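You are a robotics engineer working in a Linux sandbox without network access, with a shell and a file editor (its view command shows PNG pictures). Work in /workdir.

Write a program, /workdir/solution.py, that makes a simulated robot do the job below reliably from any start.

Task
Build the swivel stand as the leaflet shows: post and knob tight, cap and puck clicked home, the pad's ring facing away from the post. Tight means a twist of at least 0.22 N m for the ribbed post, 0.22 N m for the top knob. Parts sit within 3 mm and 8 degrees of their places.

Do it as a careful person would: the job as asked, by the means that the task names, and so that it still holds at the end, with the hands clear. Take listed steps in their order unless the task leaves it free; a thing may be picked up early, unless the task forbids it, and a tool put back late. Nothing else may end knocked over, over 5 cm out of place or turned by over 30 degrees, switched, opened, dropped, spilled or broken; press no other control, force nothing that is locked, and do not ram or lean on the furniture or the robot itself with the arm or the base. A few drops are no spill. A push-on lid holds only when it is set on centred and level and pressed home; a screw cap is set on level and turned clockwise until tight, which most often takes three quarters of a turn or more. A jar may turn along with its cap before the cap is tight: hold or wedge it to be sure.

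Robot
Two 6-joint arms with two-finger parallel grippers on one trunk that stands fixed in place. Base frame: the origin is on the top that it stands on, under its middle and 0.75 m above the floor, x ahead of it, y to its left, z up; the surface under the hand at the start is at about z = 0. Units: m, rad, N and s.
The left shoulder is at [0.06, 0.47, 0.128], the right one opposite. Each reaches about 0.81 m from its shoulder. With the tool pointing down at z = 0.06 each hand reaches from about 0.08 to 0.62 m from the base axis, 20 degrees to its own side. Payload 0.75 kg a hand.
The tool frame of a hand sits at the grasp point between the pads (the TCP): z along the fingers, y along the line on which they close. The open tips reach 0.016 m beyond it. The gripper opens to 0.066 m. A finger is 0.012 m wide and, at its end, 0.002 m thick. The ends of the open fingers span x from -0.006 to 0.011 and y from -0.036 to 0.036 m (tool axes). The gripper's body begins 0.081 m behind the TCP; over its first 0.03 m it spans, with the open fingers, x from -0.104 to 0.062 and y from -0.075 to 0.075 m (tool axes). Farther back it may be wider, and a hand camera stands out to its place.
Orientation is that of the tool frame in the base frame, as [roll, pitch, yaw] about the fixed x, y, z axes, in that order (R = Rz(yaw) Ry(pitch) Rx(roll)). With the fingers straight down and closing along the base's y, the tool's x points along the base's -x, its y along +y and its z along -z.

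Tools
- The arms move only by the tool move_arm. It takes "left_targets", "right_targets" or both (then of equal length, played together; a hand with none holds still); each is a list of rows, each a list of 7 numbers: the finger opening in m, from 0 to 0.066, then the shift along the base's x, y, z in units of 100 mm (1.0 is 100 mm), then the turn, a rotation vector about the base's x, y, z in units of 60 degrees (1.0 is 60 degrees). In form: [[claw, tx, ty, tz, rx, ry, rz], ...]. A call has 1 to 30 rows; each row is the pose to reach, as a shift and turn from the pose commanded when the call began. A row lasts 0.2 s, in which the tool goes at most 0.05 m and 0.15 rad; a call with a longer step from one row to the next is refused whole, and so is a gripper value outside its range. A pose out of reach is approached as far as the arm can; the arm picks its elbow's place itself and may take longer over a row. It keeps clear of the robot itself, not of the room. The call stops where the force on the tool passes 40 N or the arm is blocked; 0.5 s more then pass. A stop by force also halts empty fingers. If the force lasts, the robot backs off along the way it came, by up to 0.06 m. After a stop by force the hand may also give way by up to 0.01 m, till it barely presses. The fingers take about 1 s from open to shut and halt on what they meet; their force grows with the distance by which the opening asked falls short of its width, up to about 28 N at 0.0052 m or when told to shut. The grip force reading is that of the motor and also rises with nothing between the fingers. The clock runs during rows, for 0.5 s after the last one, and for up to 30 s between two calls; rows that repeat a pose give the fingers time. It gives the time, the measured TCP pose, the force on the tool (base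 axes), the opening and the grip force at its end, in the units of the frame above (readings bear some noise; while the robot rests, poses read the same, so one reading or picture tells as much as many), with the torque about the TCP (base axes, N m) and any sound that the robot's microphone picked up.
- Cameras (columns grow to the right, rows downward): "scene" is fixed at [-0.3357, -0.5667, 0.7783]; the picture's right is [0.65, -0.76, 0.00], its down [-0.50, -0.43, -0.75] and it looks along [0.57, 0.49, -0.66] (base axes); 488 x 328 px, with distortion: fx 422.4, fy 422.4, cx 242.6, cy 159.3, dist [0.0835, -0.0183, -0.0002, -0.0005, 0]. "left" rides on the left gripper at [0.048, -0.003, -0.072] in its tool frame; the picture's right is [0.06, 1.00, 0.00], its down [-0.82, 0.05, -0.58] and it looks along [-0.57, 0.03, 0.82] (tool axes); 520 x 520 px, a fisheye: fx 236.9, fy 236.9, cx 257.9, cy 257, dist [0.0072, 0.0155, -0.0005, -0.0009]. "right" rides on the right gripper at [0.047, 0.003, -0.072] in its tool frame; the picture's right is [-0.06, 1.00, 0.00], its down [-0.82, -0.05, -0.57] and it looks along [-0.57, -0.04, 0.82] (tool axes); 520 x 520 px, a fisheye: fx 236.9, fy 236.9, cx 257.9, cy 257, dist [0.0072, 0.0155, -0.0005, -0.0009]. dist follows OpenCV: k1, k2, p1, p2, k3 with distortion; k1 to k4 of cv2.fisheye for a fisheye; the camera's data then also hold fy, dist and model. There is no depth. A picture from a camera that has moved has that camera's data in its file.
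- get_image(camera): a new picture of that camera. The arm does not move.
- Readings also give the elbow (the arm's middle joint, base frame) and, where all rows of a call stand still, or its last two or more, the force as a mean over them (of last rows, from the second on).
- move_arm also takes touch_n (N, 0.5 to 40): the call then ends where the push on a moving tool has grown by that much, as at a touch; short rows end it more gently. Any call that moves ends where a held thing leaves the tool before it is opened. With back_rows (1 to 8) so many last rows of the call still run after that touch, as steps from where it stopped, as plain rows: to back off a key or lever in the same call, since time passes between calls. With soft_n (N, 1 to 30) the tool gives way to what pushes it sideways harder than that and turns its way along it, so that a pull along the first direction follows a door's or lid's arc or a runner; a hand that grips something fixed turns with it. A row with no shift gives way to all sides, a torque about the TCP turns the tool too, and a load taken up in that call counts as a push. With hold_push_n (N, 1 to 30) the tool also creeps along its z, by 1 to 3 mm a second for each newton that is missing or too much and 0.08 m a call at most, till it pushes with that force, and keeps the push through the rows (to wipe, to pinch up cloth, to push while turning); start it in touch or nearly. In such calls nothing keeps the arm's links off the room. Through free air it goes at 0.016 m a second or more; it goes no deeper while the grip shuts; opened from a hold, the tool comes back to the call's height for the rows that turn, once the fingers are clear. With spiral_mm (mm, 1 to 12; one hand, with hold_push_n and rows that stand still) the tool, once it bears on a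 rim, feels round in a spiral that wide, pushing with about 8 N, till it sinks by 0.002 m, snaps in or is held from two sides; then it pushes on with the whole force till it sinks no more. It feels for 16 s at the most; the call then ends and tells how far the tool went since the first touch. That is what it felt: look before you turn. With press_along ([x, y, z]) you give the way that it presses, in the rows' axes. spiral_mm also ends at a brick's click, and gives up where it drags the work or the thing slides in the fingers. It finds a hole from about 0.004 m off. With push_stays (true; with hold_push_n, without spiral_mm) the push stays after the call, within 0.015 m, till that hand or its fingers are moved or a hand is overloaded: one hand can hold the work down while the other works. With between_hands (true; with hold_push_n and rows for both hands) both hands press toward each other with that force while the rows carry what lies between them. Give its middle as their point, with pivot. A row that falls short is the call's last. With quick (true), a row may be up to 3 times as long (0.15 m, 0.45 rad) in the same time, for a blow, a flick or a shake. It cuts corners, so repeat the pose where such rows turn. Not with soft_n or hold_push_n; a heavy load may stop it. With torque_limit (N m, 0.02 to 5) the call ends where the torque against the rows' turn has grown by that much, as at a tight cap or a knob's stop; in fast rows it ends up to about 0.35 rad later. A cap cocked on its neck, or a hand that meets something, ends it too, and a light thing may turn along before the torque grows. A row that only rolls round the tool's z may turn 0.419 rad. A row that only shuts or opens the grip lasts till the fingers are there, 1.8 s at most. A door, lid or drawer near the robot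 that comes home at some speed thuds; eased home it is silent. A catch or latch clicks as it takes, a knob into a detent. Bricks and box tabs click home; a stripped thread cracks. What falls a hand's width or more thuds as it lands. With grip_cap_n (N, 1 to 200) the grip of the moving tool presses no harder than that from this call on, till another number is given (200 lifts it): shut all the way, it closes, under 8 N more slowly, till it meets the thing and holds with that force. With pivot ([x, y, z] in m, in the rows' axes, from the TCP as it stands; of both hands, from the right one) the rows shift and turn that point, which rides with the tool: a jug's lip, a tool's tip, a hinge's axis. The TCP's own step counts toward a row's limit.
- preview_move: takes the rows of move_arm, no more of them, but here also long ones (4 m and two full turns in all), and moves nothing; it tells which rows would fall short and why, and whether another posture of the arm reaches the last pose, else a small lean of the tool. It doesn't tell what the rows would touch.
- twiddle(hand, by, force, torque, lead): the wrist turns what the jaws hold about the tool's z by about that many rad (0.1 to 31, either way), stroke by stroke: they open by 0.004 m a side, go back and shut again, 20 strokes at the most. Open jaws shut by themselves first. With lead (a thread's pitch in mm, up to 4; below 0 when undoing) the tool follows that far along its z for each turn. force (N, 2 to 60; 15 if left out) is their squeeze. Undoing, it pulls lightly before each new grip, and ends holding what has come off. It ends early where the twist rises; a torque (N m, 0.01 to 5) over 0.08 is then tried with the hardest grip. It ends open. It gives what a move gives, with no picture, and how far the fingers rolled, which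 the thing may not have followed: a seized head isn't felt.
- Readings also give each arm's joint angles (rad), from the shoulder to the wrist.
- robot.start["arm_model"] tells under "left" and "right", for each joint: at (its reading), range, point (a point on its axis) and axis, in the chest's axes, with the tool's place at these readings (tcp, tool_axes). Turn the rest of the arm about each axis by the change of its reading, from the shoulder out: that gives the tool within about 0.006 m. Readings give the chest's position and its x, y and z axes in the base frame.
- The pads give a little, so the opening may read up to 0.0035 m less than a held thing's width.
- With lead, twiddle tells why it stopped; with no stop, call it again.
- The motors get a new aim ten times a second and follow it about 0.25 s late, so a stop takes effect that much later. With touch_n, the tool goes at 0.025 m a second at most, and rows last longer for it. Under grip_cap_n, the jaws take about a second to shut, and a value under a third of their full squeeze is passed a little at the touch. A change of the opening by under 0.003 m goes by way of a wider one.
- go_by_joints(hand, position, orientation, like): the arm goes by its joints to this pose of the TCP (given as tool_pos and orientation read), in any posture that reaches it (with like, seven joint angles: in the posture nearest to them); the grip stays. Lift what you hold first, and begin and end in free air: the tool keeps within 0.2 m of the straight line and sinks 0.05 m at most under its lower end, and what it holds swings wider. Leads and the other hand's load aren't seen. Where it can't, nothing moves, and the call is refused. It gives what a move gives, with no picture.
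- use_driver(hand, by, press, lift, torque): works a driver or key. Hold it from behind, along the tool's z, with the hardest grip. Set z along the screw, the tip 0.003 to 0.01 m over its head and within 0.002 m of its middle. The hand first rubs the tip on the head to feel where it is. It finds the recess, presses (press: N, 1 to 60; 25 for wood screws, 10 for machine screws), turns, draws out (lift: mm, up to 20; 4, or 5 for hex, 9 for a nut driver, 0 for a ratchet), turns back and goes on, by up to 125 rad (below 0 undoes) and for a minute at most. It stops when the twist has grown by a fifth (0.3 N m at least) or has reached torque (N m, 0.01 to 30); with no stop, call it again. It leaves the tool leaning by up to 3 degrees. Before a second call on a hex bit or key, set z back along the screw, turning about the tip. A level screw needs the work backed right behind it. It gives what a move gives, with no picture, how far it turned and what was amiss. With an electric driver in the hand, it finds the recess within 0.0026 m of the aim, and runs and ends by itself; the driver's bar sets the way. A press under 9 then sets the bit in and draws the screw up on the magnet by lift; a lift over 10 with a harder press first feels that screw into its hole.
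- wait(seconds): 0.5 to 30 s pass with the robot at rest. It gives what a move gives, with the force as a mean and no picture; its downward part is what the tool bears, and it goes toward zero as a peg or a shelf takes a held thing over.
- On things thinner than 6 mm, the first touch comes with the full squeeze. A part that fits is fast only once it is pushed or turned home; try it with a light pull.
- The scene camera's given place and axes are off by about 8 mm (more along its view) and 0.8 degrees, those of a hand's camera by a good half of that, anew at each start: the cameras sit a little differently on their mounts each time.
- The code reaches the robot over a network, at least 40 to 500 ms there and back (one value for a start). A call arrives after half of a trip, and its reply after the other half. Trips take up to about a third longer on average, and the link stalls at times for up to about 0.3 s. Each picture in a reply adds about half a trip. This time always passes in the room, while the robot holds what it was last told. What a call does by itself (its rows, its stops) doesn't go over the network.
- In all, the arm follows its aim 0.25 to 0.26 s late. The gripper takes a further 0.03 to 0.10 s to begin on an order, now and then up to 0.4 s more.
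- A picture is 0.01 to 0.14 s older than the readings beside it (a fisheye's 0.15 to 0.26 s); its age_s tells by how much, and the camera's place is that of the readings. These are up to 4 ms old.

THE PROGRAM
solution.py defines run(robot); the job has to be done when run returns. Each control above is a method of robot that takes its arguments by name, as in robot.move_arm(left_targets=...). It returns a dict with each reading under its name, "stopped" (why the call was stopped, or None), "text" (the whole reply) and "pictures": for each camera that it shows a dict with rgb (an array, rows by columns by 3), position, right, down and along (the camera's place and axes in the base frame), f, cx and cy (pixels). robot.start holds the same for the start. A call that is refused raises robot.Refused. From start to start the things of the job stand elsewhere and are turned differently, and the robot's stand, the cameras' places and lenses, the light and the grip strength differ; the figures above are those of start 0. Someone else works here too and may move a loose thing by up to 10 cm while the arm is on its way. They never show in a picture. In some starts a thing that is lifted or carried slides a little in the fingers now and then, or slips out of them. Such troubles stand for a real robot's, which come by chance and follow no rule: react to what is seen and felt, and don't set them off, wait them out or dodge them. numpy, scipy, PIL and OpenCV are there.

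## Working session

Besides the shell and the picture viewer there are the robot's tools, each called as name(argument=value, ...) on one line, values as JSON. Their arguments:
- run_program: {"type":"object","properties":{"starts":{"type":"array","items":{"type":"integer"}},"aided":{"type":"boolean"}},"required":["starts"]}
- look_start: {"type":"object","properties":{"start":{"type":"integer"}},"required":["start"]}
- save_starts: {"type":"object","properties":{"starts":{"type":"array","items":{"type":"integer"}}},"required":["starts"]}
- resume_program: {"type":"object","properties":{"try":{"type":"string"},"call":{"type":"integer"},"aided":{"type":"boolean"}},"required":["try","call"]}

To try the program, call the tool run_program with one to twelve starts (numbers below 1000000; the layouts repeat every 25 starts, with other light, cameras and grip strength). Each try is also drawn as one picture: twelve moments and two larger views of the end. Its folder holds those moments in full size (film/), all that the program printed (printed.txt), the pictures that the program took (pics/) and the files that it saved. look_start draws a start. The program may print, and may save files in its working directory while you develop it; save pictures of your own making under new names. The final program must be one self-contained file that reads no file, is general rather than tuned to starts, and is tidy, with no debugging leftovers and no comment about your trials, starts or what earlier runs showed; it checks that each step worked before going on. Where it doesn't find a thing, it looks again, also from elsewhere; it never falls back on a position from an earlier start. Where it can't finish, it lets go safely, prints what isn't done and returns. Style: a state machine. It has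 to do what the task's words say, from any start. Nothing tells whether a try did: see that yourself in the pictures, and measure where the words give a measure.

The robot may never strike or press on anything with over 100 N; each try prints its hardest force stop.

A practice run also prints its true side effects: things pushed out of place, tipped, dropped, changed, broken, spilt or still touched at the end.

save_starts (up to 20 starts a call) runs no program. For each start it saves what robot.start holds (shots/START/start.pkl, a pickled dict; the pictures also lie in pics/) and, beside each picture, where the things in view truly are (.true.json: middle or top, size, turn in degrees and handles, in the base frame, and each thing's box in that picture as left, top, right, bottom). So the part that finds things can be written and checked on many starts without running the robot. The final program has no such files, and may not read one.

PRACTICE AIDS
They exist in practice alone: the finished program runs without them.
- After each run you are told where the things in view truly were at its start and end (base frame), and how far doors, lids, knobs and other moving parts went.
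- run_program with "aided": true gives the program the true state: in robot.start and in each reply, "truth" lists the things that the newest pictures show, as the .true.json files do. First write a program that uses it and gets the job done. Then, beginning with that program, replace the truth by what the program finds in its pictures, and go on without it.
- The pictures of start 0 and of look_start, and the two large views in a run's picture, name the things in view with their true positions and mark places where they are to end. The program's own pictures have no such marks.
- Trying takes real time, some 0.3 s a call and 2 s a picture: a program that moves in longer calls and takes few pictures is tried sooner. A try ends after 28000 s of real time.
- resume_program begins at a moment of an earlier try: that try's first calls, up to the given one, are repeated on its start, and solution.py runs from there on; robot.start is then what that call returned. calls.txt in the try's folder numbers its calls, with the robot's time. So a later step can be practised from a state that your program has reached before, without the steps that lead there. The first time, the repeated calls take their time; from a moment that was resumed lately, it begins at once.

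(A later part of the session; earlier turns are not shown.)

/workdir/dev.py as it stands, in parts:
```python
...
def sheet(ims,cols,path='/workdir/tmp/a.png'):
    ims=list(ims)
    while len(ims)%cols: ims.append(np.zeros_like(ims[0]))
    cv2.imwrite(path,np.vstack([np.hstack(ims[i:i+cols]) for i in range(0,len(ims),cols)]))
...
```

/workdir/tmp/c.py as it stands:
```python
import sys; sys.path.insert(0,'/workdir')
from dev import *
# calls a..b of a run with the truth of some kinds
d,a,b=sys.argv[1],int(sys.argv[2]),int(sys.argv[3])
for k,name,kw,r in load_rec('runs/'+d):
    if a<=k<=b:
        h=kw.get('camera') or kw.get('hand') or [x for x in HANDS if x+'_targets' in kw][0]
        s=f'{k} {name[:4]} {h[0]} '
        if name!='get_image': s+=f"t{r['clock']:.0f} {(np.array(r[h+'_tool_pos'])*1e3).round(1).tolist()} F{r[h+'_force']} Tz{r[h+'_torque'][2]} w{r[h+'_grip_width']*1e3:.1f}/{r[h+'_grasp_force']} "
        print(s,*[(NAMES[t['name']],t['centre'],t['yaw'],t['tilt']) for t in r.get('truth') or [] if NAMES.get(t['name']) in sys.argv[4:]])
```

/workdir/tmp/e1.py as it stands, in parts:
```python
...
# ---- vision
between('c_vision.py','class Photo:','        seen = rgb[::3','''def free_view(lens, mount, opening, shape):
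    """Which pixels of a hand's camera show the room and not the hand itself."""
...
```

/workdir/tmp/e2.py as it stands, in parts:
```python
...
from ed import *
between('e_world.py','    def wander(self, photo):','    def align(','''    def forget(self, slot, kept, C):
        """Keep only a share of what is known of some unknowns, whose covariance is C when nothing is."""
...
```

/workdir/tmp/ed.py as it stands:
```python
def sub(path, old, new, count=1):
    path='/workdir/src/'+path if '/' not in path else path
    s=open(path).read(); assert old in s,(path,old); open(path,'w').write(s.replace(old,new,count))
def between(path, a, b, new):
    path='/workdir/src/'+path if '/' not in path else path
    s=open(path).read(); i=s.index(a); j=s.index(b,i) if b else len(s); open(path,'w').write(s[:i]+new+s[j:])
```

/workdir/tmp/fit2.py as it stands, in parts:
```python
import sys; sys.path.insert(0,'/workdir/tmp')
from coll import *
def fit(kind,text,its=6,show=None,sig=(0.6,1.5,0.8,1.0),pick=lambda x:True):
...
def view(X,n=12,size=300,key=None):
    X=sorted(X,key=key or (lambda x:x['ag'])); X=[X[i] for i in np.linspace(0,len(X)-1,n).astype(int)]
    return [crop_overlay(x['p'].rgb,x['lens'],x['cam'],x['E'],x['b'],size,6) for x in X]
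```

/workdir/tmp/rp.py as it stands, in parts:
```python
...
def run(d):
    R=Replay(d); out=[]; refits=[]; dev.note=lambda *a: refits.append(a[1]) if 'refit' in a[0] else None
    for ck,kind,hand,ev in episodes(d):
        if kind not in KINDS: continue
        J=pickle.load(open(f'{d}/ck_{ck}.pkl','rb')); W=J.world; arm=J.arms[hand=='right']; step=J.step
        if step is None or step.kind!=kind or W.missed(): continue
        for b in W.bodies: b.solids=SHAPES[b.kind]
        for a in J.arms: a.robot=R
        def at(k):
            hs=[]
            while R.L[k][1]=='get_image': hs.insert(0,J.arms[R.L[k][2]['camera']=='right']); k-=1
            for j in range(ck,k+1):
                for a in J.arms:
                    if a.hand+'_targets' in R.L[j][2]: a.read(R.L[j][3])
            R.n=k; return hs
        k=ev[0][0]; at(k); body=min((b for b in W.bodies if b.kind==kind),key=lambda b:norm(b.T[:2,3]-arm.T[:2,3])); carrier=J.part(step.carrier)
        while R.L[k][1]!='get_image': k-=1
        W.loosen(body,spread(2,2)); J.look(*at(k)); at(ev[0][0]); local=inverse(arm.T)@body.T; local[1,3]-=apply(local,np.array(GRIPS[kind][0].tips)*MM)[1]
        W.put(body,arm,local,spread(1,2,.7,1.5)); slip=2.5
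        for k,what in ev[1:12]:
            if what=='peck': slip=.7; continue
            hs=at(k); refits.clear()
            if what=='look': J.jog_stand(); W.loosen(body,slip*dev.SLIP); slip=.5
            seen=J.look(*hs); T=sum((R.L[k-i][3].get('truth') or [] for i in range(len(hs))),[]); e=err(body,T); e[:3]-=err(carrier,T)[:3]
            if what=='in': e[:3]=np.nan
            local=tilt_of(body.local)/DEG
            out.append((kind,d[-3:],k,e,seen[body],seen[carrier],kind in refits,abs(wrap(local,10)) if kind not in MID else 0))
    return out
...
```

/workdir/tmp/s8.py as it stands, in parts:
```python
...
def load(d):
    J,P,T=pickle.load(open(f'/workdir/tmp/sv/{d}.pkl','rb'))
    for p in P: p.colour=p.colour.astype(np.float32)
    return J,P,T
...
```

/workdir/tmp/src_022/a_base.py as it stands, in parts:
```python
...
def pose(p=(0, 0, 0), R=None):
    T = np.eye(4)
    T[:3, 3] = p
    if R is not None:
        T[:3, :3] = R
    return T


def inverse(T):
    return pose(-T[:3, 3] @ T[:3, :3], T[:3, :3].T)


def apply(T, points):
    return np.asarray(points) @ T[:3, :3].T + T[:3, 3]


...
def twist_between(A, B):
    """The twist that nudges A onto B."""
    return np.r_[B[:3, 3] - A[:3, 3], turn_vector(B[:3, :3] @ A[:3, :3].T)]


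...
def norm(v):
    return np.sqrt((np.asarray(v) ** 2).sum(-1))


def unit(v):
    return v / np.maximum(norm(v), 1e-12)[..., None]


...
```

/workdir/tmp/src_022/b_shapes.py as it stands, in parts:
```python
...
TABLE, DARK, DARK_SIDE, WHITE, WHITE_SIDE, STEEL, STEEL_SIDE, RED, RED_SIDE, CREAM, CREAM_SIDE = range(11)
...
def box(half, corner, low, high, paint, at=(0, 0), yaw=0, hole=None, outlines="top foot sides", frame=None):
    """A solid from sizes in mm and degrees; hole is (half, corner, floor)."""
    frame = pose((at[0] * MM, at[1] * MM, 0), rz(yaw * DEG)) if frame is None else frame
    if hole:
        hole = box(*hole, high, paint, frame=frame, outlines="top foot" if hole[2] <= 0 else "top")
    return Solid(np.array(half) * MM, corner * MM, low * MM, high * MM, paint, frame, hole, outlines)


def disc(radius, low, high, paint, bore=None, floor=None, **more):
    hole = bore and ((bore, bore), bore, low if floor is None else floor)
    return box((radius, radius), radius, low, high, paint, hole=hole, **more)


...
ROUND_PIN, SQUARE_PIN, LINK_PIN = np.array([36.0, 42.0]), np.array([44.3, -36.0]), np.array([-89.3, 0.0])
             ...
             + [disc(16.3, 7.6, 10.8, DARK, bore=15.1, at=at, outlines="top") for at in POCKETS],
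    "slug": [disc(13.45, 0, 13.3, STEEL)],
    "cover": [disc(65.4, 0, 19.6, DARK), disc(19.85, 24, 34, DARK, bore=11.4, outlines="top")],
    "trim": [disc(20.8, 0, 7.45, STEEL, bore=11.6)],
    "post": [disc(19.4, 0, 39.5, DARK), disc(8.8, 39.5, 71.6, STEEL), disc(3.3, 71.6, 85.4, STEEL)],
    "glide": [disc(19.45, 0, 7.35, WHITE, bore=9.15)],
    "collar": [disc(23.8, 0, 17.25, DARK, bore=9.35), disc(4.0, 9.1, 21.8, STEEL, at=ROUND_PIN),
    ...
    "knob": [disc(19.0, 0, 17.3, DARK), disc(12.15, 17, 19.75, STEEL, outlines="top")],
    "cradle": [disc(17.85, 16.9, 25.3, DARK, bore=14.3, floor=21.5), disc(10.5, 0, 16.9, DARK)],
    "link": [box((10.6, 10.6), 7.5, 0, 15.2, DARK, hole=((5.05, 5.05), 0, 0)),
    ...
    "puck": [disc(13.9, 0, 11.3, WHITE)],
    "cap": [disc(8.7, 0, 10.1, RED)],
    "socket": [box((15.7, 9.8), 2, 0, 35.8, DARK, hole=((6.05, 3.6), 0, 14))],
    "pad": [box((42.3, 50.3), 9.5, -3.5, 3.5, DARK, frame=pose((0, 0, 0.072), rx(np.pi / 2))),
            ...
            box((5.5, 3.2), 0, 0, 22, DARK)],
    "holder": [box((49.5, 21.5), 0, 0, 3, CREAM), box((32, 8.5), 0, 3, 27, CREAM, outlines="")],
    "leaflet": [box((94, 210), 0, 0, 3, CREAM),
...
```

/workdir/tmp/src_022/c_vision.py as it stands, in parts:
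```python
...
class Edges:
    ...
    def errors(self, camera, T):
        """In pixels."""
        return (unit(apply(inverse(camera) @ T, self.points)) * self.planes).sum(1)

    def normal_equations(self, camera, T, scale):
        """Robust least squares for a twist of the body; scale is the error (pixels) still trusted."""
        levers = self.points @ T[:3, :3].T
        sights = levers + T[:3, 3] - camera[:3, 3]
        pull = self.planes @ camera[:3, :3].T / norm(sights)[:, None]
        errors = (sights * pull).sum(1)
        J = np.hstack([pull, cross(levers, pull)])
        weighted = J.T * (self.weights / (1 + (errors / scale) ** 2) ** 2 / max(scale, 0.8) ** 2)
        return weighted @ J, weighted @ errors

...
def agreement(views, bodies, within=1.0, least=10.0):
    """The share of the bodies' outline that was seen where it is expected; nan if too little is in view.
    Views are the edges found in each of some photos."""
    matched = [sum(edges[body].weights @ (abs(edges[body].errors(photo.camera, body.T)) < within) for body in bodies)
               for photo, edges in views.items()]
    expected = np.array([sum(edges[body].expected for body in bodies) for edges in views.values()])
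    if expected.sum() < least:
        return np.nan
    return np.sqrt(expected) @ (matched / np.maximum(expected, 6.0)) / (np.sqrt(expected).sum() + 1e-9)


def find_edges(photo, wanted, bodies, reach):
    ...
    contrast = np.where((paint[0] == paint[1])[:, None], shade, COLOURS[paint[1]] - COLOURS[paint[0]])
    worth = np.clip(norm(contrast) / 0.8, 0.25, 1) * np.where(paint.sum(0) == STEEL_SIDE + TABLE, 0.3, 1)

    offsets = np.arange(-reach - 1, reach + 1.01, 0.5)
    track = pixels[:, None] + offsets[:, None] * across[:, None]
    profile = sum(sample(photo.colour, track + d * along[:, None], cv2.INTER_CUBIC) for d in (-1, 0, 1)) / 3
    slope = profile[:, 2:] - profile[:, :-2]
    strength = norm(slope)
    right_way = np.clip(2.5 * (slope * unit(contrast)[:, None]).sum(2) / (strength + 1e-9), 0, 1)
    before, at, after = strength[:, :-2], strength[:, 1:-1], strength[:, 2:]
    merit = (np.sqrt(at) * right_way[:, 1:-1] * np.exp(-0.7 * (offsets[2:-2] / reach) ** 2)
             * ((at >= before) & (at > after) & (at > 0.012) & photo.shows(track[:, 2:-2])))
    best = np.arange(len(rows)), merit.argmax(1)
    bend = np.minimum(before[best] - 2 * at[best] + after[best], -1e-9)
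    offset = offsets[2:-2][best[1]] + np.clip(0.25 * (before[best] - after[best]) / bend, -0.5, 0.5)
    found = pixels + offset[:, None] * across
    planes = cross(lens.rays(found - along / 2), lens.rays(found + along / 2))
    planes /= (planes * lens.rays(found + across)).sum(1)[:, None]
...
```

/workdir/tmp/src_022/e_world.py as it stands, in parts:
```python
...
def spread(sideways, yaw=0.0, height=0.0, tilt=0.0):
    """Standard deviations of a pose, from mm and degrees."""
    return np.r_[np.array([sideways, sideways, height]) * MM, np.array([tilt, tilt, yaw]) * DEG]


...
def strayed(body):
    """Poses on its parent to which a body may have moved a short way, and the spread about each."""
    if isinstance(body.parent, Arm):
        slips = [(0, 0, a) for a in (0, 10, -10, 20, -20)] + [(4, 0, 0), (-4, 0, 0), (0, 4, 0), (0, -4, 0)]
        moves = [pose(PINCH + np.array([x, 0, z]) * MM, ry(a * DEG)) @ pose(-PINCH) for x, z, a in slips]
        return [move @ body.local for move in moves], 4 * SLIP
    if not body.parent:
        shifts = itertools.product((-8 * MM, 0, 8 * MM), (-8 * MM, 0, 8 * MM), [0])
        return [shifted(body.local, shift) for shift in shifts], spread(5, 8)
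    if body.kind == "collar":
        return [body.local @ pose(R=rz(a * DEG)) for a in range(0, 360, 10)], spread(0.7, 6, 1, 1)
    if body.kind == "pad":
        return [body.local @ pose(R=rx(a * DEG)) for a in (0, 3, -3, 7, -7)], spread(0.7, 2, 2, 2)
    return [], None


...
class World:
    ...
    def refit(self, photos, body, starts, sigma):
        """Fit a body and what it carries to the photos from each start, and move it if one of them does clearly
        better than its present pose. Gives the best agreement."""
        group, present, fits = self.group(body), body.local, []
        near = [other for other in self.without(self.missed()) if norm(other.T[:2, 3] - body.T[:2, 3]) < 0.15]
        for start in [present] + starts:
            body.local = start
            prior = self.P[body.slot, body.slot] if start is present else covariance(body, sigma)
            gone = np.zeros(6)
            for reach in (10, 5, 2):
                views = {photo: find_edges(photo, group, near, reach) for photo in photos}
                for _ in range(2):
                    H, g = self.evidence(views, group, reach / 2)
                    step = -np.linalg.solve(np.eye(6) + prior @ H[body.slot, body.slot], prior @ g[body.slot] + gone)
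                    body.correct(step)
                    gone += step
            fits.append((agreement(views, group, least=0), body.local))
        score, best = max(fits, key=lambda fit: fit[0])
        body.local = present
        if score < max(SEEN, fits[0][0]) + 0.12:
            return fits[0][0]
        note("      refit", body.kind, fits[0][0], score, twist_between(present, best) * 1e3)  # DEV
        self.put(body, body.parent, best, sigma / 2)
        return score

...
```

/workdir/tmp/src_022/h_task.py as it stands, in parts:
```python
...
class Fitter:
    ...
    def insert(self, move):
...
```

```bash
cd /workdir; export OPENBLAS_NUM_THREADS=1; cat > tmp/e4.py <<'E'
import sys; sys.path.insert(0,'/workdir/tmp')
from ed import *
sub('c_vision.py','''    matched = [sum(edges[body].weights @ (abs(edges[body].errors(photo.camera, body.T)) < within) for body in bodies)
               for photo, edges in views.items()]
''','''    matched = [sum(edges[body].matched(photo.camera, body.T, within) for body in bodies) for photo, edges in views.items()]
''')
sub('c_vision.py','''    def normal_equations(''','''    def matched(self, camera, T, within):
        """The weight of the points within so many pixels; close up, where bevels show, more is allowed."""
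        nearness = np.maximum(1, 0.15 / norm(apply(inverse(camera) @ T, self.points)))
        return self.weights @ (abs(self.errors(camera, T)) < within * nearness)

    def normal_equations(''')
sub('c_vision.py','''    right_way = np.clip(2.5 * (slope * unit(contrast)[:, None]).sum(2) / (strength + 1e-9), 0, 1)
''','''    either_way = 0.7 * np.equal(*(paint + 1) // 2)[:, None]  # Within one paint, a shadow may turn the contrast round.
    right_way = np.clip(2.5 * (slope * unit(contrast)[:, None]).sum(2) / (strength + 1e-9), either_way, 1)
''')
sub('e_world.py','''            fits.append((agreement(views, group, least=0), body.local))
''','''            tipped = norm(twist_between(present, body.local)[3:]) * isinstance(body.parent, Arm)
            fits.append((agreement(views, group, least=0) - 0.4 * tipped, body.local))
''')
sub('b_shapes.py','disc(13.45, 0, 13.3, STEEL)','disc(13.65, 0.2, 13, STEEL)')
sub('b_shapes.py','disc(8.7, 0, 10.1, RED)','disc(8.8, 0, 10.1, RED)')
E
python3 tmp/e4.py; cat > tmp/f3.py <<'E'
from fit2 import *
ims=[]
fit('slug','[disc(~13.7,~0.5,~13.,STEEL)]',10)
fit('puck','[disc(~13.8,~0.5,~11.,WHITE)]',10)
fit('cap','[disc(~8.8,~0,~10.1,RED)]',10)
fit('trim','[disc(~20.8, ~0, ~7.45, STEEL, bore=~11.6)]',10)
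fit('glide','[disc(~19.45, ~0, ~7.35, WHITE, bore=~9.15)]',10)
ims+=view(fit('cradle','[disc(~17.9, ~16.0, ~25.3, DARK, bore=~14.5, floor=21.5), disc(~10.5, ~0, 16., DARK)]',10),4)
fit('pad','[box((~42.3, ~50.4), 9.5, ~-3.8, ~3.8, DARK, frame=pose((0, 0, ~72.2*MM), rx(np.pi / 2))), disc(~23.35, 3.8, 3.9, WHITE, bore=~19.4, frame=pose((0, 0, ~75.9*MM), rx(np.pi / 2)), outlines="top"), box((~5, ~3), 0, ~10, 22, DARK), box((~3.3, 1.2), 0, ~0, 10, DARK)]')
fit('socket','[box((~15.9, ~9.9), ~3.3, ~0, ~35.7, DARK, hole=((~6.7, ~4.6), 0, 14))]',10)
ims+=view(fit('link','[box((~10.7, ~10.6), ~7.7, 0, ~15.2, DARK, hole=((~5.1, ~5.1), 0, 0)), box((~44.55, ~8.6), ~1, ~0.4, ~15., DARK, at=(~-54.8, 0)), box((~4.5, ~4.5), 0.5, 15.2, ~26.8, STEEL, at=(~-89.5,0))]',10),4)
ims+=view(fit('cover','[disc(~65.6, ~0, ~17.5, DARK), disc(~20, 24, ~33.8, DARK, bore=~11.5, outlines="top")]',10),4)
sheet(ims,4)
E
cd tmp; python3 f3.py
```

```text
slug [disc(13.65,0.21,12.93,STEEL)] | ag [0.53 0.72 0.82] dz -0.0
puck [disc(13.91,0.02,11.29,WHITE)] | ag [0.6  0.84 0.92] dz -0.0
cap [disc(8.83,0.04,10.05,RED)] | ag [0.76 0.89 0.96] dz -0.0
trim [disc(21.04, 0.49, 7.16, STEEL, bore=11.36)] | ag [0.63 0.75 0.85] dz 0.0
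glide [disc(19.54, 0.19, 7.22, WHITE, bore=9.39)] | ag [0.65 0.79 0.87] dz -0.0
cradle [disc(17.86, 16.93, 25.15, DARK, bore=13.99, floor=21.5), disc(10.62, 0.18, 16., DARK)] | ag [0.72 0.83 0.9 ] dz 0.0
pad [box((42.16, 50.39), 9.5, -3.78, 3.73, DARK, frame=pose((0, 0, 72.19*MM), rx(np.pi / 2))), disc(23.31, 3.8, 3.9, WHITE, bore=19.39, frame=pose((0, 0, 76.09*MM), rx(np.pi / 2)), outlines="top"), box((4.64, 4.34), 0, 9.94, 22, DARK), box((3.25, 1.2), 0, 0.49, 10, DARK)] | ag [0.49 0.8  0.89] dz -0.01
socket [box((15.88, 9.96), 3.29, 0.01, 35.73, DARK, hole=((6.86, 4.90), 0, 14))] | ag [0.58 0.8  0.91] dz -0.0
link [box((10.92, 10.63), 7.89, 0, 15.30, DARK, hole=((5.19, 5.13), 0, 0)), box((44.49, 8.66), 1.03, 0.54, 15.02, DARK, at=(-54.88, 0)), box((4.66, 4.33), 0.5, 15.2, 25.83, STEEL, at=(-89.33,0))] | ag [0.49 0.76 0.87] dz -0.1
cover [disc(65.04, -1.07, 19.89, DARK), disc(20.03, 24, 33.69, DARK, bore=11.53, outlines="top")] | ag [0.68 0.85 0.92] dz 0.0
```

View /workdir/tmp/a.png

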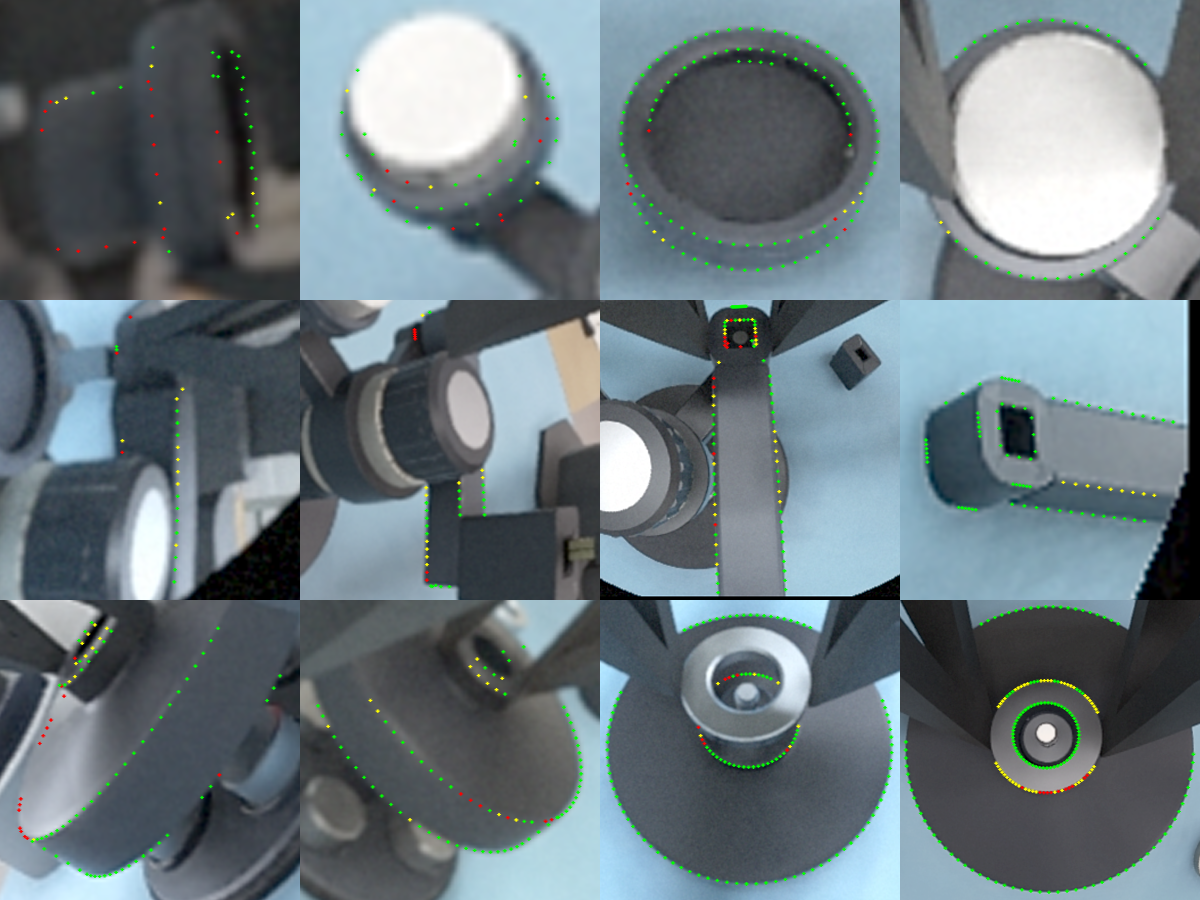

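```bash
cd /workdir; export OPENBLAS_NUM_THREADS=1; cat > tmp/e5.py <<'E'
import sys; sys.path.insert(0,'/workdir/tmp')
from ed import *
sub('b_shapes.py','disc(20.8, 0, 7.45, STEEL, bore=11.6)','disc(21.0, 0.5, 7.2, STEEL, bore=11.4)')
sub('b_shapes.py','disc(19.45, 0, 7.35, WHITE, bore=9.15)','disc(19.5, 0.2, 7.25, WHITE, bore=9.35)')
sub('b_shapes.py','16.9, 25.3, DARK, bore=14.3','16.9, 25.2, DARK, bore=14.0')
sub('b_shapes.py','disc(19.85, 24, 34, DARK, bore=11.4','disc(20.0, 24, 33.8, DARK, bore=11.5')
between('b_shapes.py','    "link":','    "puck"','''    "link": [box((10.7, 10.6), 7.8, 0, 15.3, DARK, hole=((5.15, 5.15), 0, 0)),
             box((44.5, 8.65), 1, 0.4, 15.1, DARK, at=(-54.8, 0)),
             box((4.5, 4.4), 0.5, 15.1, 26, STEEL, at=LINK_PIN)],
''')
between('b_shapes.py','    "socket":','    "holder"','''    "socket": [box((15.9, 9.95), 3.3, 0, 35.75, DARK, hole=((6.85, 4.9), 0, 14))],
    "pad": [box((42.2, 50.4), 9.5, -3.75, 3.75, DARK, frame=pose((0, 0, 0.0722), rx(np.pi / 2))),
            disc(23.3, 3.7, 3.9, WHITE, bore=19.4, frame=pose((0, 0, 0.076), rx(np.pi / 2)), outlines="top"),
            box((4.9, 3.1), 0, 10, 22, DARK), box((3.3, 1.2), 0, 0.4, 10, DARK)],
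''')
E
python3 tmp/e5.py; python3 tmp/rp.py 022; python3 - <<'E'
import pickle,numpy as np
np.set_printoptions(precision=1,suppress=True)
for x in pickle.load(open('/workdir/tmp/rp.pkl','rb')):
    if x[0]!='pad' and (np.hypot(*x[3][:2])>2.4 or abs(x[3][3])>6 or min(x[4],x[5])<.3): print(*x[:4],round(x[4],2),round(x[5],2),end='; ')
E
```

```text
slug   n212 xy 0.58/1.2/1.8 z -3.1/0.41/3.8 tilt 0.58/2.5/7.6 seen 0.48/0.58/0.77 carrier 0.76/0.8/0.85 refits 13
cover  n61 xy 0.62/1.1/1.4 z -1.5/-0.48/4 tilt 0.3/0.67/0.83 seen 0.29/0.78/0.88 carrier 0.65/0.7/0.79 refits 1
trim   n69 xy 0.52/0.99/1.7 z -1.5/-0.074/0.81 tilt 0.42/1.3/6.2 seen 0.62/0.71/0.8 carrier 0.7/0.82/0.89 refits 1
post   n42 xy 0.51/1.1/1.4 z 0.093/0.62/1.3 tilt 0.43/0.68/1 seen 0.67/0.74/0.81 carrier 0.73/0.78/0.84 refits 1
glide  n122 xy 0.6/1.1/1.6 z -0.71/0.31/29 tilt 0.65/1.4/3 seen 0.58/0.72/0.82 carrier 0.71/0.74/0.81 refits 0
collar n63 xy 0.65/1.4/2.4 z -0.25/0.46/1.1 tilt 0.3/0.59/1.2 seen 0.73/0.75/0.81 carrier 0.15/0.67/0.78 refits 0
knob   n46 xy 0.7/1.3/1.7 z -0.23/0.68/1.5 tilt 0.44/0.75/1 seen 0.8/0.84/0.93 carrier 0.7/0.72/0.77 refits 0
cradle n45 xy 0.54/1.2/1.4 z -0.85/-0.033/1.4 tilt 0.44/1.1/1.5 seen 0.74/0.84/0.91 carrier 0.49/0.72/0.81 refits 0
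link   n64 xy 0.8/1.3/3.1 z -4.2/0.27/1.3 tilt 0.5/1.2/5 seen 0.46/0.6/0.75 carrier 0.68/0.79/0.84 refits 3
puck   n95 xy nan/nan/nan z nan/nan/nan tilt nan/nan/nan seen 0.38/0.45/0.72 carrier 0.49/0.82/0.88 refits 10
cap    n40 xy nan/nan/nan z nan/nan/nan tilt nan/nan/nan seen 0.47/0.6/0.72 carrier 0.73/0.77/0.83 refits 0
socket n41 xy 0.7/1.2/1.7 z -1.7/-0.47/0.34 tilt 0.24/0.82/1.2 seen 0.64/0.69/0.83 carrier 0.69/0.78/0.83 refits 0
pad    n44 xy 0.97/1.8/2.9 z -11/0.17/9.6 tilt 0.5/1.1/1.6 seen 0.61/0.67/0.84 carrier 0.18/0.33/0.62 refits 1
cover 105 344 [ 0.2  1.1  4.  -0.6] 0.29 0.8; link 108 926 [-2.7  1.5 -4.2  0.7] 0.66 0.92; slug 109 168 [-0.4  1.3  3.8 -7.6] 0.75 0.8; trim 109 486 [-0.3 -0.3 -0.6  6.2] 0.62 0.82; collar 115 443 [nan nan nan 0.3] 0.92 0.15; slug 116 208 [-0.1 -1.2 -2.3  6.5] 0.62 0.8; 
```

```bash
cd /workdir; export OPENBLAS_NUM_THREADS=1; python3 - <<'E'
import pickle,numpy as np
np.set_printoptions(precision=1,suppress=True)
for x in pickle.load(open('/workdir/tmp/rp.pkl','rb')):
    if x[0]=='pad' and not np.isnan(x[3][0]) and x[1] in('110','114','117'): print(*x[1:4],round(x[4],2),round(x[5],2),end='; ')
E
echo; python3 tmp/c.py 022_start117 986 1011 pad socket | grep "get_ l"; sed -i 's/abs(wrap(local,10)) if kind not in MID else 0/local/' tmp/rp.py; python3 tmp/rp.py 022 puck;  python3 - <<'E'
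import pickle,numpy as np,itertools
for k,g in itertools.groupby(pickle.load(open('/workdir/tmp/rp.pkl','rb')),lambda x:x[1]): print(k,*[f"{x[7]:.0f}{'*'*x[6]}" for x in g])
E
```

```text
110 1086 [-1.7  2.3 -0.   0.3] 0.68 0.55; 110 1092 [0.2 1.7 1.  1.3] 0.78 0.62; 110 1101 [-0.9  1.5 -5.7  0.8] 0.79 0.34; 110 1112 [-0.2  1.6 -6.2  0.4] 0.68 0.33; 110 1125 [ 0.4 -1.1 -2.3 -0.1] 0.81 0.4; 110 1128 [ -0.5   0.2 -11.4  -0.5] 0.89 0.18; 114 998 [ 0.9  0.9  0.9 -0.7] 0.94 0.67; 114 1003 [0.7 2.4 0.9 0.8] 0.91 0.59; 114 1010 [ 0.7  0.6 -4.1 -0.2] 0.92 0.48; 114 1018 [ 0.6  0.5  0.1 -0.1] 0.92 0.56; 114 1021 [ 0.5  0.3  0.3 -0.1] 0.93 0.62; 117 986 [-0.1  0.8  0.   0.6] 0.84 0.59; 117 991 [ 0.6 -0.5 -0.5  1.2] 0.87 0.56; 117 1001 [-0.5  0.6 -8.3  0.8] 0.67 0.32; 117 1010 [0.3 0.  1.1 1.2] 0.68 0.49; 117 1023 [ -1.3   1.1 -10.6   0.5] 0.66 0.22; 
986 get_ l  ('socket', [0.146, -0.039, 0.138], -18.0, 1) ('pad', [0.145, -0.038, 0.226], -19.0, 2)
991 get_ l  ('socket', [0.146, -0.04, 0.136], -18.0, 3) ('pad', [0.145, -0.042, 0.215], -18.0, 2)
1001 get_ l  ('socket', [0.144, -0.039, 0.129], -19.0, 9) ('pad', [0.142, -0.037, 0.209], -17.0, 2)
1010 get_ l  ('socket', [0.146, -0.038, 0.137], -18.0, 3) ('pad', [0.146, -0.038, 0.208], -17.0, 1)
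puck   n95 xy nan/nan/nan z nan/nan/nan tilt nan/nan/nan seen 0.38/0.45/0.72 carrier 0.49/0.82/0.88 refits 10
105 1 0 0 0 0
108 0 1 20* 11* 1 4* 0 1* 1 0 4 5 5 5 4
109 0 1 1 1 1 2 2 2 0 1 2 1
110 1 0 0 9* 16* 1 1 14 17* 1 6* 1 1 1 1
111 1 1 1 1 1 2 2 0 12 1* 1
112 1 4 6 1*
114 10 15 15 15
115 1 2 2 1 1 1 1 1 2 2 1 1 1 2 2 2 1 1 2 2 2
116 20 22 22 23
117 30 30 30 30
```

```bash
cd /workdir; export OPENBLAS_NUM_THREADS=1; cat > tmp/e6.py <<'E'
import sys; sys.path.insert(0,'/workdir/tmp')
from ed import *
between('c_vision.py','    either_way =','    before, at, after','''    # A shadow may turn the contrast round within one paint, and leave only the hue to tell a thing from the table.
    either_way = 0.7 * np.equal(*(paint + 1) // 2)[:, None]
    hue = (np.sign(paint[1]) - np.sign(paint[0]))[:, None] * (slope @ (0.7, 0, -0.7))
    right_way = np.clip(2.5 * np.maximum((slope * unit(contrast)[:, None]).sum(2), hue) / (strength + 1e-9), either_way, 1)
''')
sub('e_world.py','''    if body.kind == "pad":
        return [body.local @ pose(R=rx(a * DEG)) for a in (0, 3, -3, 7, -7)], spread(0.7, 2, 2, 2)
''','''    if body.kind in ("pad", "link"):
        lean = rx if body.kind == "pad" else ry
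        return [body.local @ pose(R=lean(a * DEG)) for a in (0, 3, -3, 7, -7)], spread(0.7, 2, 2, 2)
''')
E
python3 tmp/e6.py; python3 tmp/rp.py 022 puck,slug,pad,glide,trim;  python3 - <<'E'
import pickle,numpy as np,itertools
for k,g in itertools.groupby([x for x in pickle.load(open('/workdir/tmp/rp.pkl','rb')) if x[0]=='puck'],lambda x:x[1]): print(k,*[f"{x[7]:.0f}{'*'*x[6]}" for x in g])
E
```

```text
puck   n95 xy nan/nan/nan z nan/nan/nan tilt nan/nan/nan seen 0.62/0.81/0.9 carrier 0.5/0.82/0.88 refits 0
slug   n212 xy 0.55/1.2/2.1 z -4/0.5/3.9 tilt 0.65/2.4/5.9 seen 0.54/0.69/0.84 carrier 0.76/0.81/0.85 refits 7
pad    n44 xy 0.93/1.6/2.1 z -0.55/0.13/3.1 tilt 0.52/1.1/1.6 seen 0.67/0.79/0.88 carrier 0.71/0.76/0.83 refits 1
glide  n122 xy 0.59/1.1/1.6 z -0.96/0.29/29 tilt 0.6/1.4/2.8 seen 0.62/0.83/0.9 carrier 0.73/0.75/0.82 refits 0
trim   n69 xy 0.53/0.97/1.7 z -1.4/-0.022/0.86 tilt 0.45/1.3/5.8 seen 0.62/0.71/0.82 carrier 0.69/0.82/0.89 refits 1
105 1 0 0 0 0
108 1 1 0 0 0 0 1 1 1 1 1 1 1 1 1
109 1 1 1 1 0 2 2 2 1 1 2 1
110 0 0 0 0 0 1 1 0 0 0 0 0 1 1 1
111 1 1 1 2 1 1 1 0 3 1 0
112 1 5 6 6
114 10 15 15 15
115 0 2 2 1 1 1 1 0 1 2 1 1 0 2 2 2 2 0 2 2 1
116 20 22 22 23
117 30 30 30 30
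```

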